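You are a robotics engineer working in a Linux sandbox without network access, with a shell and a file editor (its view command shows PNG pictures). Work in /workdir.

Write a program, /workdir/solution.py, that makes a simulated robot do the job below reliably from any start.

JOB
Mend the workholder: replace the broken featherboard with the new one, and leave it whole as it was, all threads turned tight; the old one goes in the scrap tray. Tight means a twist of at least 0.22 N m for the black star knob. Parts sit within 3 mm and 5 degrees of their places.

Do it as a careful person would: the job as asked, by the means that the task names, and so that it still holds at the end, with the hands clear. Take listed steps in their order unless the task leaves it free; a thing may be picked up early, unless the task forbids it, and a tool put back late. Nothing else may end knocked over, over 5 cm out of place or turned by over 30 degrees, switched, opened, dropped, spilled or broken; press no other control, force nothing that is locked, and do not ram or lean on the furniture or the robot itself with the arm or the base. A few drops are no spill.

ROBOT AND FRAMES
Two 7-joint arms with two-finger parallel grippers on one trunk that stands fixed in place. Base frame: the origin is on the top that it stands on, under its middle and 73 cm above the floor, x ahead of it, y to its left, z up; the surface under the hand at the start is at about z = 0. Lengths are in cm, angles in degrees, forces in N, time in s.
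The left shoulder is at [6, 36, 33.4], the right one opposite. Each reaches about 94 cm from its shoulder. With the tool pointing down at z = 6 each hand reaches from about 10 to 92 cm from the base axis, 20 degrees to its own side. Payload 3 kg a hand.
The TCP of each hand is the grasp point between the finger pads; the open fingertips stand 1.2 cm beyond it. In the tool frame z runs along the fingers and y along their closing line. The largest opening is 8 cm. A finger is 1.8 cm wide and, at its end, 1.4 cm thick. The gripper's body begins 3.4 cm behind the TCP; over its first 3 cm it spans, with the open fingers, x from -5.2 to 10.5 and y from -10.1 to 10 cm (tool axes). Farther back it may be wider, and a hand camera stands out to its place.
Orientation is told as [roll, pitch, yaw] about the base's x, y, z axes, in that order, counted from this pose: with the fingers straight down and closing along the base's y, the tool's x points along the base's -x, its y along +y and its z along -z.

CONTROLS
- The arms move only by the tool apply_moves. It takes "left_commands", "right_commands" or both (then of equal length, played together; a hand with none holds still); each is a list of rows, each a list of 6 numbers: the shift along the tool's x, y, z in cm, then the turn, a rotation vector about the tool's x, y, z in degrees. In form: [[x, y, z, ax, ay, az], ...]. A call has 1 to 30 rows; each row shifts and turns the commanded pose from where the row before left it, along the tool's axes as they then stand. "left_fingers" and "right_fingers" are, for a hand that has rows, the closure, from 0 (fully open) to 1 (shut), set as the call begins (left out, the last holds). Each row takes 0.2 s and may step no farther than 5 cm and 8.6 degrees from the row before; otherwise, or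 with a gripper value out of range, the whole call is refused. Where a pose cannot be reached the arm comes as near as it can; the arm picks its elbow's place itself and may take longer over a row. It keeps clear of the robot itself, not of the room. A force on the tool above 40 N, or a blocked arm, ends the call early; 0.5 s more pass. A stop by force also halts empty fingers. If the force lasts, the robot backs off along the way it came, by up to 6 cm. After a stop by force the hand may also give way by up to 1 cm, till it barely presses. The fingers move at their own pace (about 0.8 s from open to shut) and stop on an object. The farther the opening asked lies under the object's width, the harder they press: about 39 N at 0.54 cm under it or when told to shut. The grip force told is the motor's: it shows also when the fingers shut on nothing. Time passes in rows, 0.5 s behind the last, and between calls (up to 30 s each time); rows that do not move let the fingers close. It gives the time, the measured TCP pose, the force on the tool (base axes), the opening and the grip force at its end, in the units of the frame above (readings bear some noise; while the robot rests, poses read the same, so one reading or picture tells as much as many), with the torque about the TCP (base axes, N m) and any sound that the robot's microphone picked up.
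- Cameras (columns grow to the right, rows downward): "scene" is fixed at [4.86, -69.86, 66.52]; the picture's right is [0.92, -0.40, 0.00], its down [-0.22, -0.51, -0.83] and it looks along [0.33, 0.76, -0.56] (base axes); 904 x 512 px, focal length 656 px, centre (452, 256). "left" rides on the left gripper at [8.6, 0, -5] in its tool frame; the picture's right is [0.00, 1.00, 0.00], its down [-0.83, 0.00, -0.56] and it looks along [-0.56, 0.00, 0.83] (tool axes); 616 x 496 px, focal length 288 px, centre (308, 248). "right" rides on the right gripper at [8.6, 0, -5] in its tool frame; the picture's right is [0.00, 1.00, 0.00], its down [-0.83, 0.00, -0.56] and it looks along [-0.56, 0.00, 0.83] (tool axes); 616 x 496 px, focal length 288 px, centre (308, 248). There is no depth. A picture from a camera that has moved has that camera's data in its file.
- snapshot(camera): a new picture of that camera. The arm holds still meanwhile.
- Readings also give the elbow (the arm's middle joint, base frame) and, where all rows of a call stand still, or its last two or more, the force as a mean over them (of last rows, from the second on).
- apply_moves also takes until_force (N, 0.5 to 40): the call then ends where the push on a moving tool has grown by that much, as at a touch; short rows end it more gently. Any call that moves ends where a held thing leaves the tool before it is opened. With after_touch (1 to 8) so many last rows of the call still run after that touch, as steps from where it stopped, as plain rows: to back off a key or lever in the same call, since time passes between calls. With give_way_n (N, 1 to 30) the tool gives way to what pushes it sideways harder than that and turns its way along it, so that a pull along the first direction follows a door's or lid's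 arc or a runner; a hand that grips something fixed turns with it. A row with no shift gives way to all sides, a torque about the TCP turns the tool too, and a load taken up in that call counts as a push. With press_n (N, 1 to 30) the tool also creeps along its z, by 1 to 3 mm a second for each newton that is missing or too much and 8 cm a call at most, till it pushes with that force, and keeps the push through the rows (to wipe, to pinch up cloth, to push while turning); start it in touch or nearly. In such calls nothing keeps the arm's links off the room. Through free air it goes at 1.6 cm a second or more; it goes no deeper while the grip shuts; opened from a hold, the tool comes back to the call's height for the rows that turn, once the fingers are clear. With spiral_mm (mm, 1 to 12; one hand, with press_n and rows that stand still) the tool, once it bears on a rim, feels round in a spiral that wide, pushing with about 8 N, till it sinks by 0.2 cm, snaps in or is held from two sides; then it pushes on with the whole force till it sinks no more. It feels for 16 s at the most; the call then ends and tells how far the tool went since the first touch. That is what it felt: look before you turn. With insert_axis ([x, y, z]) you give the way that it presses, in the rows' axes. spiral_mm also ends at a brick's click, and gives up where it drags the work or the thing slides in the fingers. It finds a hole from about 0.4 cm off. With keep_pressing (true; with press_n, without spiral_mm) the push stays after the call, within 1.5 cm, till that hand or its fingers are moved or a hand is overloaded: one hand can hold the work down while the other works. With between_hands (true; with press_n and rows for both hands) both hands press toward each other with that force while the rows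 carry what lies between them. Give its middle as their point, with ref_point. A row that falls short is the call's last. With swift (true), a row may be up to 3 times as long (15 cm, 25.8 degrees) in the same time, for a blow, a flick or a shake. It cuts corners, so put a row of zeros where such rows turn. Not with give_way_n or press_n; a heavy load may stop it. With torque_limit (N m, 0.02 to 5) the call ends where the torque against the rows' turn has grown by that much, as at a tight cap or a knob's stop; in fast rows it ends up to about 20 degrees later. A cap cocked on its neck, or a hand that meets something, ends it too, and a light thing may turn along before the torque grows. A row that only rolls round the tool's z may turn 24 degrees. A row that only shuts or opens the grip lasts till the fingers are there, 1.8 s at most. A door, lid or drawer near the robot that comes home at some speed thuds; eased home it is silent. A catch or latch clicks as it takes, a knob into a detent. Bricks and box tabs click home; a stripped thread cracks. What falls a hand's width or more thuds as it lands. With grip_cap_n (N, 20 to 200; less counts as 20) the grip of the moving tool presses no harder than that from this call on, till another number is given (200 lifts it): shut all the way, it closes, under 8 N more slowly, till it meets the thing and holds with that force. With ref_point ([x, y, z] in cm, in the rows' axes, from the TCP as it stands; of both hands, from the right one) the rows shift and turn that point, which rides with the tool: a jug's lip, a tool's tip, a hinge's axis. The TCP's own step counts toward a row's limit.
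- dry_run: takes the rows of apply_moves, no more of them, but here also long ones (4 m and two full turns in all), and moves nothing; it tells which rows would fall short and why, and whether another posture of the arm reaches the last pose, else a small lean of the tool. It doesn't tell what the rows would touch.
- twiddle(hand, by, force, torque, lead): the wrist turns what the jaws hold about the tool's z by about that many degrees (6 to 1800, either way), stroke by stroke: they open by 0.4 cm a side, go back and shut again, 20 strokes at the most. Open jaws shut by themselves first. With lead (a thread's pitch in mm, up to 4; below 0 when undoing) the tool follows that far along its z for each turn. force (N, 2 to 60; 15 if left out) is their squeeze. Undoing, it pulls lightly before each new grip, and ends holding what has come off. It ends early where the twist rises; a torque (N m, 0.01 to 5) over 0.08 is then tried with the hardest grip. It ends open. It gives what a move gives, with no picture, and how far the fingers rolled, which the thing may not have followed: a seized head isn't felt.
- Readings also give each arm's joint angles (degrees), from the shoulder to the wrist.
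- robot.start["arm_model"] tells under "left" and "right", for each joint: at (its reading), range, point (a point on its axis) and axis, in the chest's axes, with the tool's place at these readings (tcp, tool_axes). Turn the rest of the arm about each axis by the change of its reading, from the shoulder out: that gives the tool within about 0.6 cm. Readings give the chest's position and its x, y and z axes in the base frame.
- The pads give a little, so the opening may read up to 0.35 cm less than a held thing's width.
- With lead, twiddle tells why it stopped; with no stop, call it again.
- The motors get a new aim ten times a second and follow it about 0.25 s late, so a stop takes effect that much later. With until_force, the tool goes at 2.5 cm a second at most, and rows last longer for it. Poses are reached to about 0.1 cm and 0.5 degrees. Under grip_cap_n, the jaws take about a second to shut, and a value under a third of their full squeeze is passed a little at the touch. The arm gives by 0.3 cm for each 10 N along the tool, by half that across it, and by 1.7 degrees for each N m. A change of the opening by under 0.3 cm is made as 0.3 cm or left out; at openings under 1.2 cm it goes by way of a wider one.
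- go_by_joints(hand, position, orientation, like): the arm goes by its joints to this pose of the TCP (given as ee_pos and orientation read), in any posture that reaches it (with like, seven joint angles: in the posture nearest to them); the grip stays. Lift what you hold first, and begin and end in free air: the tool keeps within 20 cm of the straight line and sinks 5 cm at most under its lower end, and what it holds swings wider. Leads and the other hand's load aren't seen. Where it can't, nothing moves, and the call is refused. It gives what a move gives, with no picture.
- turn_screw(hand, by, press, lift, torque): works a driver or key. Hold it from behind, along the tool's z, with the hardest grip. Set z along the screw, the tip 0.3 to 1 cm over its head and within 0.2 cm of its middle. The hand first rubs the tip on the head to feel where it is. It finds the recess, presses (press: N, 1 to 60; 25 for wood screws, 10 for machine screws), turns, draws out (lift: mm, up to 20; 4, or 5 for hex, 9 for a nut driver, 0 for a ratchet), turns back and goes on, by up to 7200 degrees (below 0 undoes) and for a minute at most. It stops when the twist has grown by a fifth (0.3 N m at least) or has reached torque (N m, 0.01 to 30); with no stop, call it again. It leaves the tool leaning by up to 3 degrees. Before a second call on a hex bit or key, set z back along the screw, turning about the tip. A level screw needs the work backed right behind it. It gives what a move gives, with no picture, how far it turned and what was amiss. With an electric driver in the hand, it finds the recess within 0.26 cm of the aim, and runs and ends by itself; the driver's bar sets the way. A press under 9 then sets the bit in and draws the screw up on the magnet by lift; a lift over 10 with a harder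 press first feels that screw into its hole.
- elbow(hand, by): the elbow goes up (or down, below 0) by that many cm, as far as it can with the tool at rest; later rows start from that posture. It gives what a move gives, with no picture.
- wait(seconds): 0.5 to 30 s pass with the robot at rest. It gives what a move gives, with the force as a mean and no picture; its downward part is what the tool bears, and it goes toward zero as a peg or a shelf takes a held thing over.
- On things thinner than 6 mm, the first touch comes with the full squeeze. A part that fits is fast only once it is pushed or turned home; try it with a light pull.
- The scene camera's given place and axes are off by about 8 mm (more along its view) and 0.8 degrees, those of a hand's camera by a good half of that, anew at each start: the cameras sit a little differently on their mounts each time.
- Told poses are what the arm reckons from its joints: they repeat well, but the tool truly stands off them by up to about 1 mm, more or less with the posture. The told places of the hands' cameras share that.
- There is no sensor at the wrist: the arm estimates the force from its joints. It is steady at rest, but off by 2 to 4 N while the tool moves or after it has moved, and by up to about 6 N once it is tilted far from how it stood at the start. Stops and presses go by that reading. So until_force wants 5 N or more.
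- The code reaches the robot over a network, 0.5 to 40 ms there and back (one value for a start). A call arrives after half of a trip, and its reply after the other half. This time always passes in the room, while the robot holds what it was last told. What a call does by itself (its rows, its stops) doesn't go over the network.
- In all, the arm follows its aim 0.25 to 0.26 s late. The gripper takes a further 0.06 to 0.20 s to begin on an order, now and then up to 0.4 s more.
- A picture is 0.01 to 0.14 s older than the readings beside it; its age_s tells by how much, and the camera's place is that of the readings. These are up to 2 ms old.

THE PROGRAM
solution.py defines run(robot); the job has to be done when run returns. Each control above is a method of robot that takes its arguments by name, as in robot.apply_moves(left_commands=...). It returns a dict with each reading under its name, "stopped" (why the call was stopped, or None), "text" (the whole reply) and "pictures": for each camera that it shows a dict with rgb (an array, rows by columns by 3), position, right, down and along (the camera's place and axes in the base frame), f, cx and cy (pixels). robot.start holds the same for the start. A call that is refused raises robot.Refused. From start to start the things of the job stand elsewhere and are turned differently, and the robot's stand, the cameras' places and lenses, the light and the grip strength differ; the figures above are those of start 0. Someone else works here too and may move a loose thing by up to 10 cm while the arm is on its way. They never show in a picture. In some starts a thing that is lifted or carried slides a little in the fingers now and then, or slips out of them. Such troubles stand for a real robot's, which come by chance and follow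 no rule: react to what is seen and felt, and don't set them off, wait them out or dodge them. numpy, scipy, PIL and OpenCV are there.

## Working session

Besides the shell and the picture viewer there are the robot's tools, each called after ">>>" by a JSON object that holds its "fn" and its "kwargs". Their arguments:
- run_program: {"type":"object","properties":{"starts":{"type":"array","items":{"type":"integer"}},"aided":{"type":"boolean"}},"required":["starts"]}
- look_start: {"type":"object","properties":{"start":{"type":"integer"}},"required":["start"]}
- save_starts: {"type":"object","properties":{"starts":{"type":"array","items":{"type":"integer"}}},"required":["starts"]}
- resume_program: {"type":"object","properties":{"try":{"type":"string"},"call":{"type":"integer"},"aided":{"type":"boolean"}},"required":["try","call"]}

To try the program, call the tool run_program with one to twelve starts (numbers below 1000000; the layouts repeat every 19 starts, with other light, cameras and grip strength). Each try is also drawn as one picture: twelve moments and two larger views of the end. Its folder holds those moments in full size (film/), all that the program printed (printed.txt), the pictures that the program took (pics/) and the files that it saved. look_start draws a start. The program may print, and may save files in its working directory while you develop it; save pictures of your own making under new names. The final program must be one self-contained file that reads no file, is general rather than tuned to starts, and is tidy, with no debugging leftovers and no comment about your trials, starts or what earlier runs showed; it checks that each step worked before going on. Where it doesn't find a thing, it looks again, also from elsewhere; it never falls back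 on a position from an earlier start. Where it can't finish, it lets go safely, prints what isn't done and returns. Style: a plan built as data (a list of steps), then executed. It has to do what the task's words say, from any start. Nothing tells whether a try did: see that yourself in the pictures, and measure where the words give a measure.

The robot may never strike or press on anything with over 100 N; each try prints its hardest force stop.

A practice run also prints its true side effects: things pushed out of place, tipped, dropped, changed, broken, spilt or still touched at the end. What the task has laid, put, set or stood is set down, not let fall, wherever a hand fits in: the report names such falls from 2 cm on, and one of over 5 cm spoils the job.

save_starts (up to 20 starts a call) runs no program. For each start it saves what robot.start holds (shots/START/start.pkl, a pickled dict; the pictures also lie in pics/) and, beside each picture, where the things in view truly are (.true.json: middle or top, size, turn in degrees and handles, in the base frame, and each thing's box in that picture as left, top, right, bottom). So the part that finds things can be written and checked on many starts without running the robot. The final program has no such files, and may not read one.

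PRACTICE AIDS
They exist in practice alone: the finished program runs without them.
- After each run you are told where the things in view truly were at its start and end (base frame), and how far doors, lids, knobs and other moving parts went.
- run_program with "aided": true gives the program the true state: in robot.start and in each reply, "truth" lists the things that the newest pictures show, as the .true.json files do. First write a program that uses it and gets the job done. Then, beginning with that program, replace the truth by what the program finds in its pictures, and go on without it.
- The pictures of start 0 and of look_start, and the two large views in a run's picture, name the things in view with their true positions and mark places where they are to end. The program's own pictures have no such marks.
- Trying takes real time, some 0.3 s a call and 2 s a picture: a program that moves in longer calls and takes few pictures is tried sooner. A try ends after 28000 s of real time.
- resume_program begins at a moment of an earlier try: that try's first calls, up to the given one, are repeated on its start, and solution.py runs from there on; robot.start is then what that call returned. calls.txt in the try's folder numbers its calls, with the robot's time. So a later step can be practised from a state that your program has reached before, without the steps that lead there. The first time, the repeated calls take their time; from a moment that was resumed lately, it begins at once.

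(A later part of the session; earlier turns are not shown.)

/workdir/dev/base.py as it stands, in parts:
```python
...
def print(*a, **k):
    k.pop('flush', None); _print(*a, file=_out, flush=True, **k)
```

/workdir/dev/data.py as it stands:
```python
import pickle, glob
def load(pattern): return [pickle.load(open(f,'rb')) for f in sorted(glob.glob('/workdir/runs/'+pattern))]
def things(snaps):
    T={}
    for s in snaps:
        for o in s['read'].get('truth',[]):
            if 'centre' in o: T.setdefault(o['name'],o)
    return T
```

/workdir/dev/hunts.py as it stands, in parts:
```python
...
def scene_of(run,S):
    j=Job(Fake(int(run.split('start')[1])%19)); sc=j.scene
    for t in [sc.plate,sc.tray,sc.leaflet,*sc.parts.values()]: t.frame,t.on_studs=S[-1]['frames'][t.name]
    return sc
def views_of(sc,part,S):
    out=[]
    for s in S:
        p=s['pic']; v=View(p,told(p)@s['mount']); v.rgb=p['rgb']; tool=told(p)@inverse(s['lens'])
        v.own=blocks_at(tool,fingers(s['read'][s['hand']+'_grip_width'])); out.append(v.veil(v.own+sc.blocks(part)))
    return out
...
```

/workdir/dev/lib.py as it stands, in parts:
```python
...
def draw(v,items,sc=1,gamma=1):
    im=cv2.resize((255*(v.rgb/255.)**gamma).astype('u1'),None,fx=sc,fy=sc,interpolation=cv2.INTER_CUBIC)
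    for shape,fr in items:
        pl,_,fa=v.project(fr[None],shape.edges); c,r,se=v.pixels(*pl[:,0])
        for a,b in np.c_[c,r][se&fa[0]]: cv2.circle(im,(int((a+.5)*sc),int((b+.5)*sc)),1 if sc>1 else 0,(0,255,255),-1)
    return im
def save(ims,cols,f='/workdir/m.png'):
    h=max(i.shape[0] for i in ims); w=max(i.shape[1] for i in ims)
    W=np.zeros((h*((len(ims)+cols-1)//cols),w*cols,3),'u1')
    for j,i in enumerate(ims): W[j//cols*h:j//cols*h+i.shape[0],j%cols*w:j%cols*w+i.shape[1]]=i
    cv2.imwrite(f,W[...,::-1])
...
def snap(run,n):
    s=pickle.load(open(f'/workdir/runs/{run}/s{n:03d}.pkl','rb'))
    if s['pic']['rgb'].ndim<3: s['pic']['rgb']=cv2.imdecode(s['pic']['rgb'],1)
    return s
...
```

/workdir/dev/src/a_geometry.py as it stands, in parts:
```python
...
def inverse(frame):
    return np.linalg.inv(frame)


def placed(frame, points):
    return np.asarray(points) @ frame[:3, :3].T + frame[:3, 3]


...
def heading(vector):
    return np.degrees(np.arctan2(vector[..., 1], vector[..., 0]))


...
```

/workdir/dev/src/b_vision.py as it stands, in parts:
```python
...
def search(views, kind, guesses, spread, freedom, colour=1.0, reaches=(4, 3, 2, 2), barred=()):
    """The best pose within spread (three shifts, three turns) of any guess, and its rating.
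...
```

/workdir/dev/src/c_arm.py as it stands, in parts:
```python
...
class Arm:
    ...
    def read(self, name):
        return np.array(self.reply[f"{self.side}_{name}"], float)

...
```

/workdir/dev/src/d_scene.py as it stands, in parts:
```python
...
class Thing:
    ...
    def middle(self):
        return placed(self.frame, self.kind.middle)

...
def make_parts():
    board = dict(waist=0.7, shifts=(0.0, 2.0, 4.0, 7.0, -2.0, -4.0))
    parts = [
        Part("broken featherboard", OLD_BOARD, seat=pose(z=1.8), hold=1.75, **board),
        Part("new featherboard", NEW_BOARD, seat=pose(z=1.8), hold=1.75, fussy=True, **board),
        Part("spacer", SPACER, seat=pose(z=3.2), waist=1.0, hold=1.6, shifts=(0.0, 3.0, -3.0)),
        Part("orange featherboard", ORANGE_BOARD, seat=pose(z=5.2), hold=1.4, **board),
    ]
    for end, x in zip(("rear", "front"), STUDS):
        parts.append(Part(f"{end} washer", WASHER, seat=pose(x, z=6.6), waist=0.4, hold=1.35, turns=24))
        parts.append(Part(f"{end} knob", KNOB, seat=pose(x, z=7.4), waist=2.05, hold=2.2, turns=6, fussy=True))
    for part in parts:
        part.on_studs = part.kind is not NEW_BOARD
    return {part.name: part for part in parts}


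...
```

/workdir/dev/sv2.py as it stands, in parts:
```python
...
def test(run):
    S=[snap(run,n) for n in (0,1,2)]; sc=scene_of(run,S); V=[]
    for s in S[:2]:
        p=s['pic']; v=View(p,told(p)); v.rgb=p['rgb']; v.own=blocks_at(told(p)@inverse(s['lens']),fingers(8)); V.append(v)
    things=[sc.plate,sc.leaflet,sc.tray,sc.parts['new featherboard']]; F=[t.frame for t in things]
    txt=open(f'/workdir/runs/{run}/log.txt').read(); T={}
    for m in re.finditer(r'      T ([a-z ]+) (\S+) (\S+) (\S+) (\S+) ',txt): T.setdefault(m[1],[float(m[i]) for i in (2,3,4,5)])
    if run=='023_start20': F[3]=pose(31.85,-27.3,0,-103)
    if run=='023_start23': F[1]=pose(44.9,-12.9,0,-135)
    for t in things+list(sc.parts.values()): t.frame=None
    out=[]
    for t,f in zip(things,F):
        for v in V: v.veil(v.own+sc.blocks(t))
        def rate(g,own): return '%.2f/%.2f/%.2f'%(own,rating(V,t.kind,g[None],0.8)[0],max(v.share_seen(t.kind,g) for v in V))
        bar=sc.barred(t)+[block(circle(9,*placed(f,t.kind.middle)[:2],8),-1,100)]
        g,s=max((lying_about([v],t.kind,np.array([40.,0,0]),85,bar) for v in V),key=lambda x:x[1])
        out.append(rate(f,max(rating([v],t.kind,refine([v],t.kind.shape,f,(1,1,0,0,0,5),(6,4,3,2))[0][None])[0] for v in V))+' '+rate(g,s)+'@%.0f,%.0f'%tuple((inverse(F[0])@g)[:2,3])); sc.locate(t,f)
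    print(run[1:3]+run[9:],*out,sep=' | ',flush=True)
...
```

```bash
cd /workdir; cat dev/tr.sh dev/ov.sh dev/lg.sh dev/hunts.py; ls runs | tail -12; for s in 41 57 59; do echo == $s; dev/tr.sh 025_start$s | tail -14; done
```

```text
#!/bin/bash
# tr.sh RUN [FROM TO]: story of troubles
awk -v a=${2:-0} -v b=${3:-9999} '/^ +#[0-9]+/ {c=substr($1,2)+0} c>=a && c<=b && /!!|\?\?|look_round|Traceback|Error/ {print c, $0}' /workdir/runs/$1/log.txt | grep -v 'left the fingers' | sed -E "s/featherboard/fb/g; s/ cpu .*//; s/ +/ /g; s/!! //; s/TROUBLE in //; s/[(),']//g; s/\.0([] ])/\1/g; s/> look_round/LR/" | cut -c1-${W:-120} | head -${N:-40}
#!/bin/bash
# ov.sh RUNNUMBER : troubles of every start
for d in /workdir/runs/$1_start*; do echo "--- ${d##*/} $(grep -E '^ +#' $d/log.txt | tail -1 | grep -oE '#[0-9]+')"; awk '/^ +#[0-9]+/ {c=$1} /^==/ {s=$3" "$4" "$5} /!!|Traceback|Error/ {sub(/!! TROUBLE in /,""); print "  " c, "[" s "]", $0}' $d/log.txt | sed 's/featherboard/fb/g' | cut -c1-170 | head -${N:-8}; done
#!/bin/bash
# lg.sh RUN FROM TO : compact log between call numbers
awk -v a=$2 -v b=$3 '{ if (match($0,/^ +#[0-9]+/)) { n=substr($0,RSTART,RLENGTH); gsub(/[ #]/,"",n); c=n+0 } if (c>=a && c<=b) print }' /workdir/runs/$1/log.txt | sed -E "s/^ +//; s/apply_m //; s/'commands': //; s/[{}',]//g; s/\.0([] ])/\1/g; s/ q \[[^]]*\]/${Q:+&}/; s/STOP stopped in row ([0-9]+) \([a-z]+ hand\):/STOP r\1/; s/the force on the tool changed by as much.*/touch/; s/until_force/uf/; s/ cpu [0-9.]+//; s/ Mz -?0\.[0-2][0-9]?//; s/featherboard/fb/g" | cut -c1-${W:-170}
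# offline set of look_round cases
import re,sys,time,os
exec(open('/workdir/dev/plansim.py').read().split("if __name__")[0])
_src=open('/workdir/dev/lib.py').read(); exec(_src[_src.index('NOM=np.eye'):])
TN={'knob':'black star knob','washer':'thick brass washer','spacer':'walnut spacer'}
def cases(pattern):
    for d in sorted(glob.glob(f'/workdir/runs/{pattern}')):
        last=[]; seen=set()
        for l in open(d+'/log.txt'):
            m=re.search(r'snap s(\d+)',l)
            if m: last.append(int(m[1]))
            m=re.match(r'  > look_round ([a-z ]+?)  \(',l)
            if m and len(last)>=3:
                run=d.split('/')[-1]; ns=last[-3:]; name=m[1]; last=[]
                S=[snap(run,n) for n in ns]; fr=S[-1]['frames']
                tw=[f[0][:2,3] for k,f in fr.items() if k!=name and k.split()[-1]==name.split()[-1] and 'feather' not in name and f[0] is not None]
                T=[o for s in S for o in s['read']['truth'] if o['name']==TN.get(name.split()[-1],name) and all(np.linalg.norm(np.array(o['centre'][:2])-t)>1.5 for t in tw)]
                if not T: continue
                key=(name,*np.round(T[0]['centre'][:2]),*np.round(fr[name][0][:2,3]/4))
                if key in seen: continue
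                seen.add(key); yield run,ns,name,T[0],S
def scene_of(run,S):
    j=Job(Fake(int(run.split('start')[1])%19)); sc=j.scene
    for t in [sc.plate,sc.tray,sc.leaflet,*sc.parts.values()]: t.frame,t.on_studs=S[-1]['frames'][t.name]
    return sc
def views_of(sc,part,S):
    out=[]
    for s in S:
        p=s['pic']; v=View(p,told(p)@s['mount']); v.rgb=p['rgb']; tool=told(p)@inverse(s['lens'])
        v.own=blocks_at(tool,fingers(s['read'][s['hand']+'_grip_width'])); out.append(v.veil(v.own+sc.blocks(part)))
    return out
if __name__=='__main__':
    radius=float(sys.argv[1]); part_no,parts=int(sys.argv[2]),int(sys.argv[3]); want=sys.argv[4] if len(sys.argv)>4 else ''
    for i,(run,ns,name,T,S) in enumerate(c for c in cases(os.environ.get('RUNS','01[678]_start*')) if re.search(want,c[2])):
        if i%parts!=part_no: continue
        sc=scene_of(run,S); p=sc.parts[name]; V=views_of(sc,p,S); t=time.process_time()
        f,s=fallen(V,p.kind,sc.ground_for(p,11),p.middle,11,sc.barred(p))
        if s<SURE: f,s=max((f,s),fallen(V,p.kind,sc.ground_for(p,26),p.middle,26,sc.barred(p)),key=lambda x:x[1])
        e=np.linalg.norm(placed(f,p.kind.middle)-T['centre']); tl=T['tilt']
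        bad=e>0.6 or (abs(lean(f)-tl)>15 and not(180 not in p.kind.rolls and abs(lean(f)+tl-180)<15))
        if bad:
            ims=[]
            for v in V:
                im=draw(v,[(p.kind.shape,f)],2,.7); c,r,_=v.pixels(*placed(inverse(v.camera),placed(f,p.kind.middle)[None]).T); c,r=int(2*c[0]),int(2*r[0])
                ims.append(cv2.copyMakeBorder(im,80,80,80,80,0)[r:r+160,c:c+160])
            im=np.hstack(ims); cv2.putText(im,f'{run[1:]} {ns[0]}',(2,12),0,.45,(255,255,0)); cv2.imwrite(f'/tmp/bad_{i}.png',im[...,::-1])
        print('BAD' if bad else 'ok ',run[1:3]+'/'+run[9:],ns[0],name.split()[-1][:6],'d%.0f'%np.linalg.norm((p.middle-T['centre'])[:2]),'t%d/%.0f'%(tl,lean(f)),'e%.1f s%.2f c%.0f'%(e,s,time.process_time()-t),flush=True)
024_start53
024_start61
024_start64
024_start66
025_start41
025_start57
025_start59
025_start62
025_start68
025_start72
025_start74
025_start75
== 41
342 take front washer table : there is no way to take the front washer
348 LR front washer 0.98 False [52.54 -10.26 0] 94.1 0.0
348 > haul front washer ?? None
348 take front washer table : there is no way to take the front washer
369 LR front washer 0.98 False [52.55 -10.26 0] 19.1 0.0
369 > haul front washer ?? None
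369 take front washer table : there is no way to take the front washer
375 LR front washer 0.98 False [52.54 -10.25 0] -129.3 0.0
375 > haul front washer ?? None
375 take front washer table : there is no way to take the front washer
381 LR front washer 0.98 False [52.54 -10.26 0] 133.9 0.0
381 > haul front washer ?? None
381 take front washer table : there is no way to take the front washer
387 LR front washer 0.98 False [52.53 -10.26 0] 134.4 0.0
== 57
194 > haul front knob ?? None
194 take front knob table : there is no way to take the front knob
200 LR front knob 0.63 False [53.74 2.81 1.88] 127.3 89.6
206 LR front knob 0.6 False [53.73 2.79 1.91] 127.9 89.6
206 > haul front knob ?? None
206 take front knob table : there is no way to take the front knob
212 LR front knob 0.61 False [53.74 2.8 1.86] 127.5 89.5
218 LR front knob 0.64 False [53.7 2.83 1.87] 127 88.7
218 > haul front knob ?? None
218 take front knob table : there is no way to take the front knob
224 LR front knob 0.63 False [53.71 2.8 1.89] 127.3 89.3
230 LR front knob 0.64 False [53.74 2.81 1.89] 127.6 89.4
230 > haul front knob ?? None
230 take front knob table : there is no way to take the front knob
== 59
345 LR orange fb 0.94 False [47.13 29.76 1.4] -102.4 180.0
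345 > haul orange fb ?? None
345 take orange fb table : there is no way to take the orange fb
354 LR orange fb 0.95 False [47.12 29.76 1.4] -102.4 180.0
354 > haul orange fb ?? None
354 take orange fb table : there is no way to take the orange fb
360 LR orange fb 0.94 False [47.11 29.77 1.4] -102.4 180.0
360 > haul orange fb ?? None
360 take orange fb table : there is no way to take the orange fb
366 LR orange fb 0.94 False [47.12 29.76 1.4] -102.4 180.0
366 > haul orange fb ?? None
366 take orange fb table : there is no way to take the orange fb
372 LR orange fb 0.95 False [47.1 29.77 1.4] -102.4 180.0
372 > haul orange fb ?? None
```

```bash
cd /workdir; ls runs/025_start41 runs/025_start41/film | head -40 | tr '\n' ' '; cat dev/t20.py; cat dev/inj_lift.py; cat dev/src/c_arm.py
```

```text
runs/025_start41: calls.txt film film.png log.txt pics printed.txt s000.pkl s001.pkl s002.pkl s003.pkl s004.pkl s005.pkl s006.pkl s007.pkl s008.pkl s009.pkl s010.pkl s011.pkl s012.pkl s013.pkl s014.pkl s015.pkl s016.pkl s017.pkl s018.pkl s019.pkl s020.pkl s021.pkl s022.pkl s023.pkl s024.pkl s025.pkl s026.pkl s027.pkl s028.pkl s029.pkl s030.pkl s031.pkl s032.pkl exec(open("/workdir/dev/hunts.py").read().split("\nif __name__")[0])
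for ns in ((11,12,13),(14,15,16)):
    S=[snap('024_start41',n) for n in ns]; sc=scene_of('024_start41',S); p=sc.parts['front knob']; p.on_studs=False
    V=views_of(sc,p,S)
    f,s=fallen(V,p.kind,sc.ground_for(p,5),np.array([40.7,-3.8,8.5]),5,sc.barred(p))
    print(round(s,2),placed(f,p.kind.middle).round(2),'edge',[edge_match([v],KNOB,f[None])[0].round(2) for v in V],'tint',[tint_match([v],KNOB,f[None])[0].round(2) for v in V],[round(v.share_seen(KNOB,f),2) for v in V])
    ims=[]
    for v in V:
        pl,_,fa=v.project(f[None],KNOB.shape.skin); c,r,se=v.pixels(*pl[:,0]); m=se&fa[0]
        print('   ',[np.percentile(t[r[m].astype(int),c[m].astype(int)],(10,50,90)).round(2).tolist() for t in v.tones])
        c,r=int(c[m].mean()),int(r[m].mean()); im=draw(v,[(KNOB.shape,f)],4,0.7); ims.append(im[max(4*r-200,0):4*r+200,max(4*c-200,0):4*c+200])
save(ims,3)

_rng = np.random.default_rng()
_dropped = set()
_take = Job.take
def _take2(self, part, target):
    was = part.on_studs
    arm = _take(self, part, target)
    if was and part.name not in _dropped and _rng.random() < (0.8 if part.kind is KNOB else 0.4):
        _dropped.add(part.name)
        tilt = _rng.uniform(5, 35) * _rng.choice([-1, 1])
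        _say("!! INJECT drop", part.name, round(tilt))
        arm.glide(shifted(arm.aim @ pose(pitch=tilt), *_rng.uniform(-1, 1, 2), _rng.uniform(-0.5, 0.5)))
        arm.fingers(8); arm.fingers(0)
        self.check_grip(arm)
    return arm
Job.take = _take2
PLAN[:] = PLAN[:9] + PLAN[-1:]


# ---------------------------------------------------------------- the arms

DOWN = pose(pitch=180)     # the tool with its fingers straight down
WRIST_BACK = 20.7          # the wrist's centre lies this far behind the TCP
WRIST_SIDE = 8.8           # and this far toward the shoulder
UPPER_ARM = 32.7           # from the shoulder to the elbow
FOREARM = 39.3             # from the elbow to the wrist's centre
KINKS = (14.6, 12.1)       # the angles between these two lines and the axes of their links
MIDDLE_ROLL = -45.0        # the middle of the last joint's range
SLOP = 0.3                 # how far the tool may stay behind its aim


class Trouble(Exception):
    """Something did not go as planned; the step may be tried again."""


def body_points():
    """Points on the gripper's body, its camera and the wrist, in tool axes."""
    layers = [at_height(grid(np.linspace(-5.2, 4, 7), np.linspace(-10.1, 10.1, 15)), -4.1),
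              at_height(grid(np.linspace(5, 10.5, 5), (-2.5, 0, 2.5)), -3.4)]
    for z in (-7, -11):
        layers.append(at_height(along_outline(rectangle(-5.2, 4, -10.1, 10.1), 2.5)[0], z))
        layers.append(at_height(rectangle(6, 10.5, -2.5, 2.5), z))
    return np.vstack(layers + [at_height(circle(9, count=14), z) for z in (-14, -20, -26, -32)])


def finger_points(opening):
    thickness = ((1.2, 1.4), (0.4, 1.6), (-0.5, 1.9), (-1.5, 2.5), (-2.8, 2.8))
    return np.array([(x, side * (opening / 2 + share * thick), z) for z, thick in thickness
                     for x in (-0.9, 0, 0.9) for share in (0, 0.5, 1) for side in (-1, 1)])


BODY = body_points()


def camera_of(picture):
    frame = pose(*picture["position"])
    frame[:3, :3] = Rotation.from_matrix(np.c_[picture["right"], picture["down"], picture["along"]]).as_matrix()
    return frame


def line_to(start, goal, stride, turn=7.5):
    """Poses on the straight way to the goal, at most a stride and a turn apart."""
    step = step_between(start, goal)
    count = int(np.ceil(max(np.linalg.norm(step[:3]) / stride, np.linalg.norm(step[3:]) / turn, 1e-6)))
    return [start @ twists(step * (i + 1) / count) for i in range(count)]


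class Arm:
    """One arm with its hand and camera. The aim is the pose that it was last told."""

    def __init__(self, robot, side):
        self.robot, self.side, self.reply = robot, side, robot.start
        self.sense = 1 if side == "left" else -1
        self.model = robot.start["arm_model"][side]
        self.pivots = np.add(robot.start["chest position"], self.model["point"])
        self.shoulder = self.pivots[1]
        self.aim = self.home = self.tool
        self.lens = inverse(self.tool) @ camera_of(robot.start["pictures"][side])
        self.mount = np.eye(4)
        self.calibrated = False
        self.part = None       # what the hand holds
        self.grasp = None      # its pose in tool axes
        self.pinch = 0.0       # and the opening at which it was gripped
        self.stopover = None   # places on the table for it, if it has to be taken anew on its way
        self.balked = []       # the poses that the hand has failed to reach

    def read(self, name):
        return np.array(self.reply[f"{self.side}_{name}"], float)

    @property
    def tool(self):
        roll, pitch, yaw = self.read("orientation")
        return pose(*self.read("ee_pos"), yaw, pitch, roll) @ DOWN

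    @property
    def opening(self):
        return float(self.read("grip_width"))

    @property
    def joints(self):
        return self.read("joint angles")

    def polar(self, point):
        """The level distance and the bearing of a point from the shoulder."""
        offset = point[..., :2] - self.shoulder[:2]
        return length(offset), heading(offset)

    def tool_at(self, radius, bearing, z, roll, tilt=0.0):
        """The tool's pose from its place round the shoulder, its roll, and its tilt toward the shoulder."""
        return (pose(*self.shoulder[:2], z, bearing) @ pose(radius, pitch=tilt)
                @ pose(yaw=self.sense * roll) @ DOWN)

    def lookout(self, swing=0.0, roll=0.0, tilt=22.0):
        """A pose high over the table in front of the arm's base; as it is, also the place to rest."""
        bearing = self.polar(self.home[:3, 3])[1] - self.sense * swing
        return self.tool_at(44 - WRIST_BACK * np.sin(np.radians(tilt)), bearing, 56, roll, tilt)

    def posture(self, tool):
        """Roughly the joint angles for a pose with the elbow straight up, and the wrist's place."""
        ahead = tool[..., :3, 2]
        wrist = tool[..., :3, 3] - WRIST_BACK * ahead - self.shoulder
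        pitch = np.arcsin((unit(wrist[..., :2]) * ahead[..., :2]).sum(-1))
        out, up = length(wrist[..., :2]) - WRIST_SIDE * np.cos(pitch), wrist[..., 2] - WRIST_SIDE * np.sin(pitch)
        distance, slope = np.hypot(out, up), np.degrees(np.arctan2(out, up))
        upper = slope - corner(distance, UPPER_ARM, FOREARM) - KINKS[0]
        lower = slope + corner(distance, FOREARM, UPPER_ARM) + KINKS[1]
        tilt = unit(np.cross((0, 0, -1), ahead) + 1e-12) * (180 - lean(tool))[..., None]
        yaw = heading(Rotation.from_rotvec(-tilt, degrees=True).apply(-tool[..., :3, 0]))
        roll = MIDDLE_ROLL + wrapped(self.sense * (yaw - heading(wrist)) - MIDDLE_ROLL)
        joints = (-self.sense * heading(wrist), upper, 0, lower - upper, 0, 180 - lower - np.degrees(pitch), roll)
        return np.stack(np.broadcast_arrays(*joints), -1), wrist

    def strain(self, tool):
        """0 where the arm reaches with ease; 1 where it meets a limit or the trunk, or its elbow juts out."""
        joints, wrist = self.posture(tool)
        swing, upper, _, fold, _, bend, roll = np.moveaxis(joints, -1, 0)
        outward = unit(wrist[..., :2])
        along = np.clip(-outward @ self.shoulder[:2], 0, length(wrist[..., :2]))
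        trunk = length(self.shoulder[:2] + along[..., None] * outward)
        jut = UPPER_ARM * np.sin(np.radians(np.maximum(-upper, 0))) * np.sin(np.radians(swing))
        limits = ((fold - 165) / 12, (74 - fold) / 26, (-2 - bend) / 22, (np.abs(roll - MIDDLE_ROLL) - 105) / 45,
                  (np.abs(swing) - 100) / 30, (12 - trunk) / 8, (jut - 7) / 5)
        return np.maximum(np.max(limits, axis=0), 0)

    def tools_at(self, joints):
        """The tool's poses for rows of joint angles."""
        tools = np.eye(4)
        for pivot, axis, turns in zip(self.pivots, self.model["axis"], (joints - self.model["at"]).T):
            frames = twists(np.outer(turns, np.r_[0, 0, 0, axis]))
            frames[:, :3, 3] = pivot - frames[:, :3, :3] @ pivot
            tools = tools @ frames
        return tools @ self.home

    def joints_for(self, tool, like=None):
        """The joint angles for a pose, near the given ones or else with the elbow up or a little inward."""
        def misses(joints):
            miss = step_between(tool, self.tools_at(joints[None])[0])
            return np.r_[miss[:3], miss[3:] / 3, (joints - like) / 300]

        if like is None:
            like = self.posture(tool)[0]
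            like[4] = 4 * max(like[3] - 170, 0)
        limits = np.transpose(self.model["range"]) + ((1,), (-1,))
        return least_squares(misses, np.clip(like, *limits), bounds=limits, ftol=1e-3).x

    def call(self, control, **arguments):
        """Uses a control of this arm; gives why it stopped, or an empty string."""
        self.reply = getattr(self.robot, control)(hand=self.side, **arguments)
        self.aim = self.tool
        return self.reply["stopped"] or ""

    def follow(self, path, **options):
        """Moves through the poses; gives why it stopped, or an empty string."""
        for first in range(0, len(path), 30):
            poses = [self.aim] + list(path[first:first + 30])
            rows = [np.round(step_between(a, b), 5).tolist() for a, b in zip(poses, poses[1:])]
            self.reply = self.robot.apply_moves(**{f"{self.side}_commands": rows}, **options)
            stopped = self.reply["stopped"] or ("out of reach" if "out of reach" in self.reply["text"] else "")
            if "on the row's line" in stopped:
                way = unit(poses[-1][:3, 3] - poses[0][:3, 3] + 1e-9)
                self.aim = shifted(poses[0], *way * ((self.tool - poses[0])[:3, 3] @ way))
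            elif stopped or "press_n" in options:
                self.aim = self.tool
            else:
                self.aim = poses[-1]
            if stopped:
                return stopped
        return ""

    def glide(self, goal, stride=2.0, **options):
        return self.follow(line_to(self.aim, goal, stride), **options)

    def fingers(self, opening):
        self.follow([self.aim], **{f"{self.side}_fingers": float(np.clip(1 - opening / 8, 0, 1))})

    def press(self, force, path=None, **options):
        """Pushes straight down with a force, at rest or along a path."""
        return self.follow(path or [self.aim] * 10, press_n=force, insert_axis=(-self.aim[2, :3]).tolist(), **options)

    def swing(self, goal, joints):
        """Goes to a pose by the joints, or if that is refused along the same way; gives why it stopped."""
        roll, pitch, yaw = Rotation.from_matrix((goal @ DOWN)[:3, :3]).as_euler("xyz", degrees=True).tolist()
        try:
            stopped = self.call("go_by_joints", position=goal[:3, 3].tolist(), orientation=[roll, pitch, yaw],
                                like=joints.tolist())
        except self.robot.Refused:
            corners = [self.aim, *self.tools_at(np.linspace(self.joints, joints, 7))[1:-1], goal]
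            return self.follow([tool for leg in zip(corners, corners[1:]) for tool in line_to(*leg, 3)])
        self.aim = self.aim if stopped else goal
        return stopped

    def settle(self):
        """In free air, lets the reading correct the aim; gives by about how much that was off."""
        miss = step_between(self.aim, self.tool)
        off = max(length(miss[:3]), length(miss[3:]) / 6)
        self.aim = self.aim @ twists(miss * (0.4 if off < SLOP else 1))
        return off

    def look(self, blocks=(), with_part=True):
        """A view from the hand's camera, in which the fingers and the blocks hide what lies behind."""
        picture = self.robot.snapshot(camera=self.side)["pictures"][self.side]
        told = camera_of(picture)
        view = View(picture, told @ self.mount)
        view.tool = told @ inverse(self.lens)
        view.own = self.in_the_way(view.tool, with_part)
        return view.veil(view.own + list(blocks))

    def share_in_sight(self, tool, points, blocks):
        """The share of the points that the camera would see from this pose."""
        camera = tool @ self.lens
        rays = placed(inverse(camera), points)
        picture = self.robot.start["pictures"][self.side]
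        framed = (np.abs(rays[:, :2]) * picture["f"] < 0.93 * rays[:, 2:] * (picture["cx"], picture["cy"])).all(1)
        blocks = blocks_at(inverse(camera), blocks + self.in_the_way(tool))
        return float((framed & (first_hit(rays, blocks) > 0.95)).mean())

    def in_the_way(self, tool, with_part=True):
        """The blocks of the fingers and of what they hold, as far as they hide things from the camera."""
        blocks = [block(rectangle(-1.3, 1.3, *sorted((side * self.opening / 2, side * 14))), -4, 1.4)
                  for side in (-1, 1)]
        if self.part and with_part:
            blocks += blocks_at(self.grasp, self.part.kind.shape.blocks)
        return blocks_at(tool, blocks)
```

```bash
cd /workdir; ls runs/025_start41/film; python3 - <<'E'
import cv2,glob,numpy as np
ims=[]
for s in (41,57,59,72,62,74,75):
    f=sorted(glob.glob(f'runs/025_start{s}/film/*'))
    print(s,f[-1], cv2.imread(f[-1]).shape)
E
```

```text
00_0s.png
01_38s.png
02_87s.png
03_116s.png
04_164s.png
05_229s.png
06_361s.png
07_460s.png
08_643s.png
09_798s.png
10_1042s.png
11_1115s.png
41 runs/025_start41/film/11_1115s.png (400, 640, 3)
57 runs/025_start57/film/11_772s.png (400, 640, 3)
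59 runs/025_start59/film/11_1110s.png (400, 640, 3)
72 runs/025_start72/film/11_1123s.png (400, 640, 3)
62 runs/025_start62/film/11_713s.png (400, 640, 3)
74 runs/025_start74/film/11_673s.png (400, 640, 3)
75 runs/025_start75/film/11_597s.png (400, 640, 3)
```

```bash
cd /workdir; cat > dev/t21.py <<'E'
exec(open("/workdir/dev/hunts.py").read().split("\nif __name__")[0])
ims=[]
for s,name in ((41,'front washer'),(57,'front knob'),(59,'orange featherboard'),(72,'orange featherboard'),(62,None),(74,None),(75,None)):
    run=f'025_start{s}'
    last=None
    for l in open(f'/workdir/runs/{run}/log.txt'):
        m=re.search(r'snap s(\d+)',l)
        if m: last=int(m[1])
        m=re.search(r'no way to take the ([a-z ]+)',l)
        if m: name=m[1].strip()
    S=[snap(run,last-1)]
    sc=scene_of(run,S); p=sc.parts[name]
    V=views_of(sc,p,S)
    im=draw(V[0],[(p.kind.shape,p.frame)],1,0.7)
    cv2.putText(im,f'{s} {name}',(4,20),0,.7,(255,255,0),2)
    ims.append(cv2.resize(im,None,fx=.7,fy=.7))
    print(s,name,'in plate frame',placed(inverse(sc.plate.frame),p.middle[None]).round(1),'leaflet',(inverse(sc.plate.frame)@sc.leaflet.frame)[:2,3].round(1),round(heading((inverse(sc.plate.frame)@sc.leaflet.frame)[:,0])), 'in leaflet',placed(inverse(sc.leaflet.frame),p.middle[None]).round(1), 'base',p.middle.round(1))
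save(ims,4)
E
OMP_NUM_THREADS=1 python3 dev/t21.py; grep -n "def save" -A8 dev/lib.py; grep -n "LEAFLET" dev/src/*.py
```

```text
41 front washer in plate frame [[ 5.9 11.9  0.4]] leaflet [-8.4 24. ] -3 in leaflet [[ 14.9 -11.3   0.4]] base [ 52.5 -10.3   0.4]
57 front knob in plate frame [[ 1.8 14.2  1.9]] leaflet [ 3.1 25.9] -2 in leaflet [[ -0.8 -11.7   1.9]] base [54.8  3.6  1.9]
59 orange featherboard in plate frame [[-0.9 10.9  0.7]] leaflet [ 7.1 22.7] -12 in leaflet [[ -5.3 -13.3   0.7]] base [46.4 26.5  0.7]
72 orange featherboard in plate frame [[3.2 8.7 1.6]] leaflet [14.3 25. ] -1 in leaflet [[-11.  -16.5   1.6]] base [49.2 22.4  1.6]
62 front knob in plate frame [[ -2.  -28.7   1.2]] leaflet [-5.6 24.3] 0 in leaflet [[  3.7 -53.    1.2]] base [11.7 22.4  1.2]
74 rear knob in plate frame [[-14.5 -30.9   1.7]] leaflet [ 2.1 19.5] -2 in leaflet [[-14.5 -51.    1.7]] base [ 9.7 19.8  1.7]
75 rear knob in plate frame [[-2.2 10.3  1.4]] leaflet [ 4.5 23.6] -1 in leaflet [[ -6.6 -13.3   1.4]] base [50.8 -2.5  1.4]
20:def save(ims,cols,f='/workdir/m.png'):
21-    h=max(i.shape[0] for i in ims); w=max(i.shape[1] for i in ims)
22-    W=np.zeros((h*((len(ims)+cols-1)//cols),w*cols,3),'u1')
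23-    for j,i in enumerate(ims): W[j//cols*h:j//cols*h+i.shape[0],j%cols*w:j%cols*w+i.shape[1]]=i
24-    cv2.imwrite(f,W[...,::-1])
25-def tpose(o):
26-    n=o['name']; T=pose(*o['centre'][:2],o['foot_top_z'][0],o['yaw'])
27-    if n.endswith('featherboard'): T=T@pose(-3.4)
28-    if 'tray' in n: T=T@pose(yaw=90)
dev/src/a_geometry.py:340:LEAFLET = Kind(leaflet_shape(), (0.0, 0.2), (-0.25, 0.0), (-0.15, 9.0))
dev/src/d_scene.py:115:        self.leaflet = Thing("leaflet", LEAFLET)
```

View /workdir/m.png

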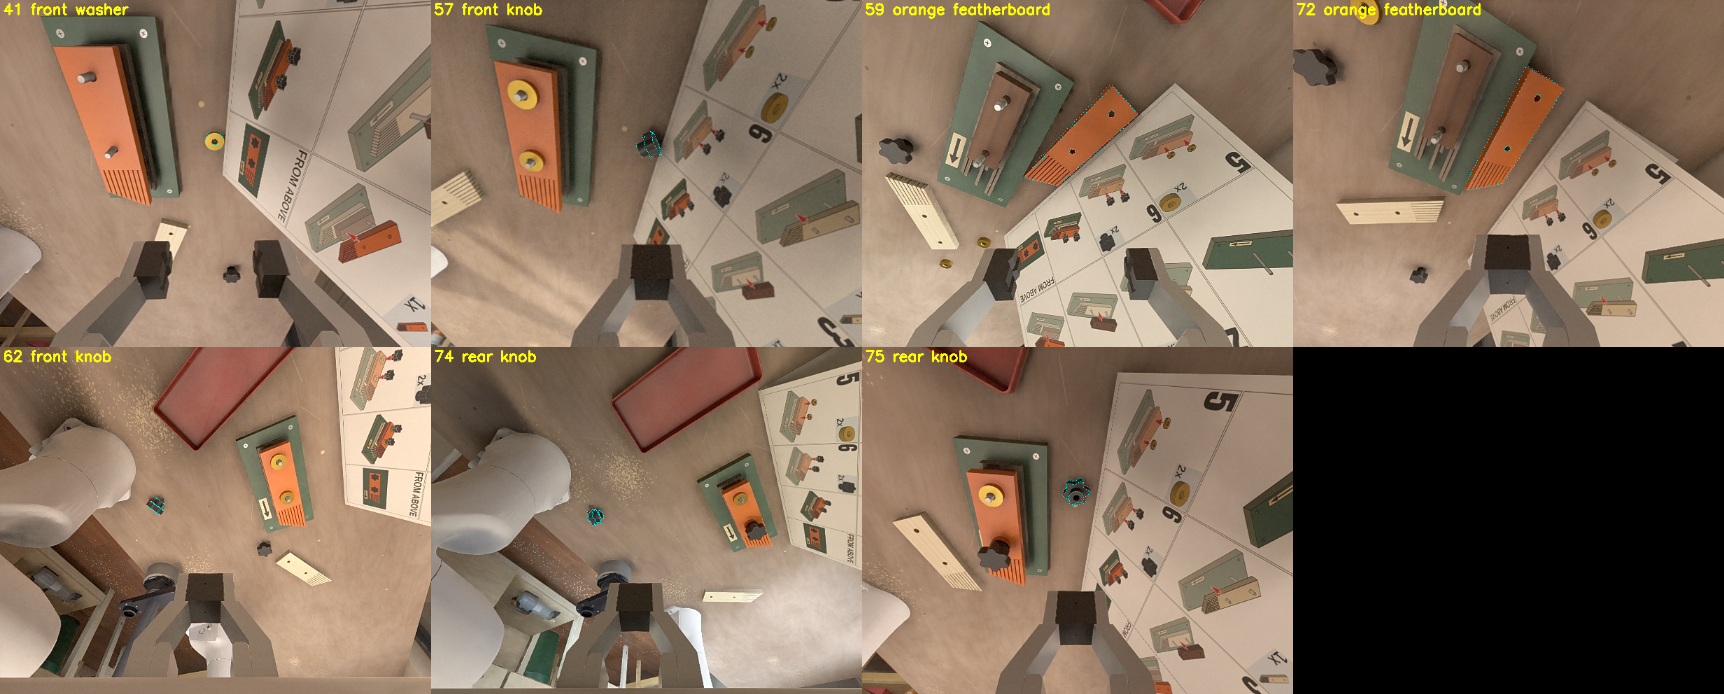

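```bash
cd /workdir; sed -n 215,348p dev/src/a_geometry.py
```

```text
    def paint(self, points, normals):
        skin = np.stack(np.broadcast_arrays(points, np.asarray(normals, float)), 1)
        self.skin = np.concatenate([self.skin, skin])
        return self

    def prism(self, outline, low, high, spacing=0.5, core=None, painted=None):
        """Adds a prism; core is a convex stand-in for its outline, painted its coloured line."""
        self.line(outline, high, 1, spacing, True).line(outline, low, -1, spacing, True)
        self.blocks.append(block(outline if core is None else core, low, high))
        if painted is not None:
            points, _, _ = along_outline(painted, 4 * spacing)
            self.paint(at_height(points, high), (0, 0, 1)).paint(at_height(points, low), (0, 0, -1))
        return self

    def holes(self, places, radius, low, high):
        for x in places:
            rim = circle(radius, x, count=12)
            self.line(rim, high).line(rim, low, -1)
        return self

    def add(self, other, frame):
        """Takes in another shape, placed at frame."""
        edges, skin = other.edges @ frame[:3, :3].T, other.skin @ frame[:3, :3].T
        edges[:, 0] += frame[:3, 3]
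        skin[:, 0] += frame[:3, 3]
        self.edges = np.concatenate([self.edges, edges])
        self.skin = np.concatenate([self.skin, skin])
        self.blocks += blocks_at(frame, other.blocks)
        return self

    def points(self, frame):
        return placed(frame, self.edges[:, 0])


STUDS = (-4.0, 4.0)
STUD_TOP = 8.35
PITCH = 0.125
TRAY_FLOOR = 0.4


def board_shape():
    outline = np.array([(-6.5, -2.7), (10.65, -2.7), (13.35, 2.7), (-6.5, 2.7)])
    shape = Shape().prism(outline, 0, 1.4, painted=rectangle(-5.7, 6.0, -1.7, 1.7))
    return shape.holes(STUDS, 0.45, 0, 1.4)


def spacer_shape():
    shape = Shape().prism(rectangle(-6, 6, -2, 2), 0, 2, painted=rectangle(-5.3, 5.3, -1.2, 1.2))
    return shape.holes(STUDS, 0.45, 0, 2)


def washer_shape():
    shape = Shape().prism(circle(1.4), 0, 0.8, core=circle(1.45, count=8), painted=circle(1, count=10))
    points, _, normals = along_outline(circle(1.4, count=10), 1)
    return shape.paint(at_height(points, 0.4), at_height(normals, 0)).holes([0], 0.5, 0, 0.8)


def knob_shape():
    star = circle(1.79, count=48, ripple=0.3)
    shape = Shape().prism(star, 1.38, 2.7, core=circle(2.15, count=6), painted=circle(1.2, count=12))
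    hub = circle(1.1, count=20)
    shape.line(hub, 0, -1, walled=True).blocks.append(block(circle(1.1, count=8), 0, 1.38))
    points, _, normals = along_outline(circle(1.6, count=10), 2)
    return shape.paint(at_height(points, 2.05), at_height(normals, 0))


def plate_shape():
    shape = Shape().prism(rectangle(-9, 16, -6, 6), 0, 1.8, 0.7, painted=rectangle(-8.3, 15.3, -5.7, 5.4))
    shape.line(rectangle(5.5, 11.55, -5.42, -3.6), 1.8, spacing=0.4)
    for x, y in itertools.product((-7.5, 14.53), (-4.5, 4.5)):
        shape.line(circle(0.4, x, y, 10), 1.8)
    return shape


def tray_shape():
    shape = Shape().prism(rectangle(-12, 12, -5.5, 5.5), 0, 3, 0.8)
    walls = ((-12, 12, -5.5, -5.2), (-12, 12, 5.2, 5.5), (-12, -11.7, -5.5, 5.5), (11.7, 12, -5.5, 5.5))
    shape.blocks = [block(rectangle(*wall), 0, 3) for wall in walls]
    shape.blocks.append(block(rectangle(-12, 12, -5.5, 5.5), 0, TRAY_FLOOR))
    floor, _, _ = along_outline(rectangle(-10.5, 10.5, -4, 4), 2)
    return shape.paint(at_height(floor, 2), (0, 0, 1))


def leaflet_shape():
    """A card tent, of which only the printed face is matched."""
    face = Shape().line(rectangle(-21, 21, 0, 29.7), 0, spacing=1.5)
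    face.paint(grid((-20.4, -10, 0, 10, 20.4), (1, 6, 13, 20, 24), [0]), (0, 0, 1))
    shape = Shape().add(face, pose(0, -9.65, roll=63.2))
    tent = block(np.array([(-9.65, 0), (9.65, 0), (3.75, 26.5)]), -21, 21)
    shape.blocks = blocks_at(pose(yaw=90, roll=90), [tent])
    return shape


@dataclass(eq=False)
class Kind:
    """A sort of thing: its shape, its colour and its symmetry."""
    shape: Shape
    red: tuple              # range of log(red / green)
    blue: tuple             # range of log(blue / green)
    light: tuple            # range of log(brightness / that of the surroundings)
    period: float = 360.0   # the turn about z that leaves it as it was
    rolls: tuple = (0,)     # the turns about x at which it can lie
    tips: tuple = (75,)     # the leans at which it tips from one way of lying to the next
    black: float = -9.0     # where it is darker than this, it may mirror any hue

    @cached_property
    def size(self):
        """How far it reaches from its origin."""
        return float(np.linalg.norm(self.shape.edges[:, 0, :2], axis=1).max())

    @cached_property
    def middle(self):
        points = self.shape.edges[:, 0]
        return (points.min(0) + points.max(0)) / 2

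    @cached_property
    def rests(self):
        """Its poses when it lies on the table in each way that it can."""
        frames = [pose(roll=roll) for roll in self.rolls]
        return [shifted(frame, z=-self.shape.points(frame)[:, 2].min()) for frame in frames]


ANY = (-9.0, 9.0)
BOARD_WAYS = (360, (0, 180, 90, -90), (75, 105))
PLATE = Kind(plate_shape(), (-0.3, 0.08), (-0.45, -0.1), ANY)
LEAFLET = Kind(leaflet_shape(), (0.0, 0.2), (-0.25, 0.0), (-0.15, 9.0))
TRAY = Kind(tray_shape(), (0.45, 1.6), (-0.45, 0.0), ANY, 180)
NEW_BOARD = Kind(board_shape(), (-0.05, 0.3), (-0.5, 0.0), (0.15, 9.0), *BOARD_WAYS)
OLD_BOARD = Kind(board_shape(), (0.15, 0.55), (-0.55, -0.1), (-9.0, 0.4), *BOARD_WAYS)
ORANGE_BOARD = Kind(board_shape(), (0.5, 1.6), (-1.6, -0.3), ANY, *BOARD_WAYS)
SPACER = Kind(spacer_shape(), (0.36, 0.75), (-0.55, -0.15), (-9.0, 0.2), 180, (0, 90), (63,))
WASHER = Kind(washer_shape(), (0.15, 0.56), (-3.0, -0.75), ANY, 0, (0, 90))
KNOB = Kind(knob_shape(), (-0.05, 0.23), (-0.21, 0.1), (-9.0, -0.35), 60, (0, 60, 90, 180), (33, 80, 119), -0.9)
ASSEMBLY = Kind(Shape().add(PLATE.shape, pose()).add(ORANGE_BOARD.shape, pose(z=5.2)), ANY, ANY, ANY)
```

```bash
cd /workdir; cat dev/slips.py | head -40; for r in 013 014 015 019 020 021 022 023 024; do n=$(ls -d runs/${r}_start* 2>/dev/null | wc -l); echo $r n=$n inj=$(grep -l INJECT runs/${r}_start*/log.txt 2>/dev/null | wc -l) noway=$(grep -l 'no way to take' runs/${r}_start*/log.txt 2>/dev/null | wc -l) slips=$(cat runs/${r}_start*/log.txt | grep -c 'TROUBLE in check_grip'); done; ls runs | cut -d_ -f1 | uniq -c | tr '\n' ' '
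```

```text
import glob,re,sys,pickle,numpy as np
for f in sorted(sum([glob.glob(f'/workdir/runs/{p}_start*/log.txt') for p in sys.argv[1:]],[])):
    L=open(f).read().split('\n'); last=None
    for i,l in enumerate(L):
        m=re.search(r' t[\d.]+ (\[.*?\])',l)
        if m: last=eval(m.group(1))
        m=re.search(r'in (\w+).*: the (.*) left the fingers',l)
        if m:
            name=m.group(2); key={'k':'knob','w':'washer'}.get(name.split()[-1][0],name); T=None
            for k in L[i:i+22]:
                t=re.search(r'T (.*?) (-?[\d.]+) (-?[\d.]+) (-?[\d.]+) (\S+) (\S+)$',k)
                if t and key in t.group(1) and T is None: T=[float(x) for x in t.groups()[1:]]
                if '> hunt' in k: break
            print(f.split('/')[3].replace('_start','/'),m.group(1)[:5],key[:6],'z%.0f'%last[2],'->',T and 'd%.0f z%.1f tilt%.0f'%(np.hypot(T[0]-last[0],T[1]-last[1]),T[2],T[4]),end=' | ')
013 n=1 inj=0 noway=0 slips=0
014 n=1 inj=0 noway=0 slips=0
015 n=1 inj=0 noway=0 slips=0
019 n=2 inj=0 noway=0 slips=0
020 n=1 inj=0 noway=0 slips=0
021 n=1 inj=0 noway=0 slips=0
022 n=6 inj=6 noway=2 slips=0
023 n=12 inj=0 noway=1 slips=0
024 n=12 inj=0 noway=1 slips=0
      1 002       1 003       1 004       1 005       1 006      12 007       1 008       4 009       4 010       4 011      12 012       1 013       1 014       1 015       6 016       3 017       6 018       2 019       1 020       1 021       6 022      12 023      12 024       8 025 cat: 'runs/013_start*/log.txt': No such file or directory
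cat: 'runs/014_start*/log.txt': No such file or directory
cat: 'runs/015_start*/log.txt': No such file or directory
cat: 'runs/021_start*/log.txt': No such file or directory
```

```bash
cd /workdir; python3 - <<'E'
import cv2,glob,numpy as np
ims=[cv2.imread(f) for f in ['runs/025_start41/film/03_116s.png','runs/025_start41/film/04_164s.png','runs/025_start75/film/03_'+glob.glob('runs/025_start75/film/03_*')[0].split('03_')[-1],glob.glob('runs/025_start62/film/04_*')[0]]]
cv2.imwrite('m.png',np.vstack([np.hstack(ims[:2]),np.hstack(ims[2:])]))
E
```

```text
(no output)
```

View /workdir/m.png

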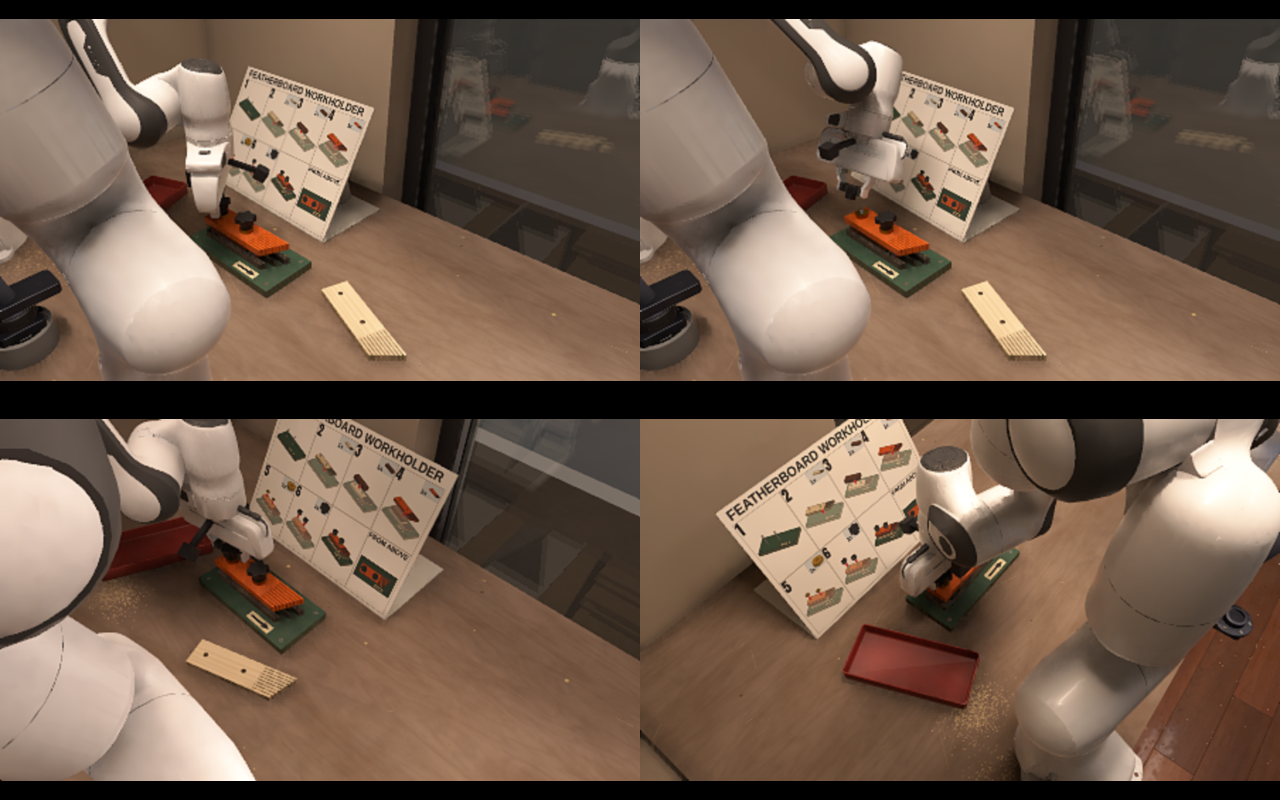

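```bash
cd /workdir; python3 dev/slips.py 006 011 023 024; echo; grep -l 'no way to take' runs/02[34]_start*/log.txt
```

```text
011/0 take broken z8 -> d3 z2.5 tilt0 | 011/1 set_d knob z8 -> d0 z1.4 tilt0 | 011/4 set_d washer z13 -> d7 z0.4 tilt180 | 011/7 set_d knob z4 -> d0 z1.4 tilt0 | 023/21 take spacer z9 -> d1 z1.0 tilt0 | 023/23 recov washer z14 -> d0 z0.4 tilt0 | 023/23 slide new fe z13 -> d3 z1.6 tilt21 | 023/26 take washer z14 -> d2 z0.4 tilt0 | 023/35 take washer z11 -> None | 023/35 take washer z11 -> d8 z1.3 tilt90 | 023/37 take spacer z13 -> d0 z4.2 tilt0 | 024/23 take orange z10 -> d3 z0.7 tilt0 | 024/38 take new fe z12 -> d1 z0.7 tilt0 | 024/41 take knob z13 -> d5 z8.5 tilt90 | 024/43 set_d orange z9 -> d4 z0.7 tilt0 | 024/44 take washer z10 -> d0 z7.0 tilt0 | 024/46 set_d washer z14 -> d4 z0.4 tilt180 | 024/53 take orange z11 -> d4 z0.7 tilt0 | 024/61 take new fe z7 -> d3 z0.7 tilt0 | 024/61 take washer z6 -> d0 z0.4 tilt0 | 
runs/023_start20/log.txt
runs/024_start41/log.txt
```

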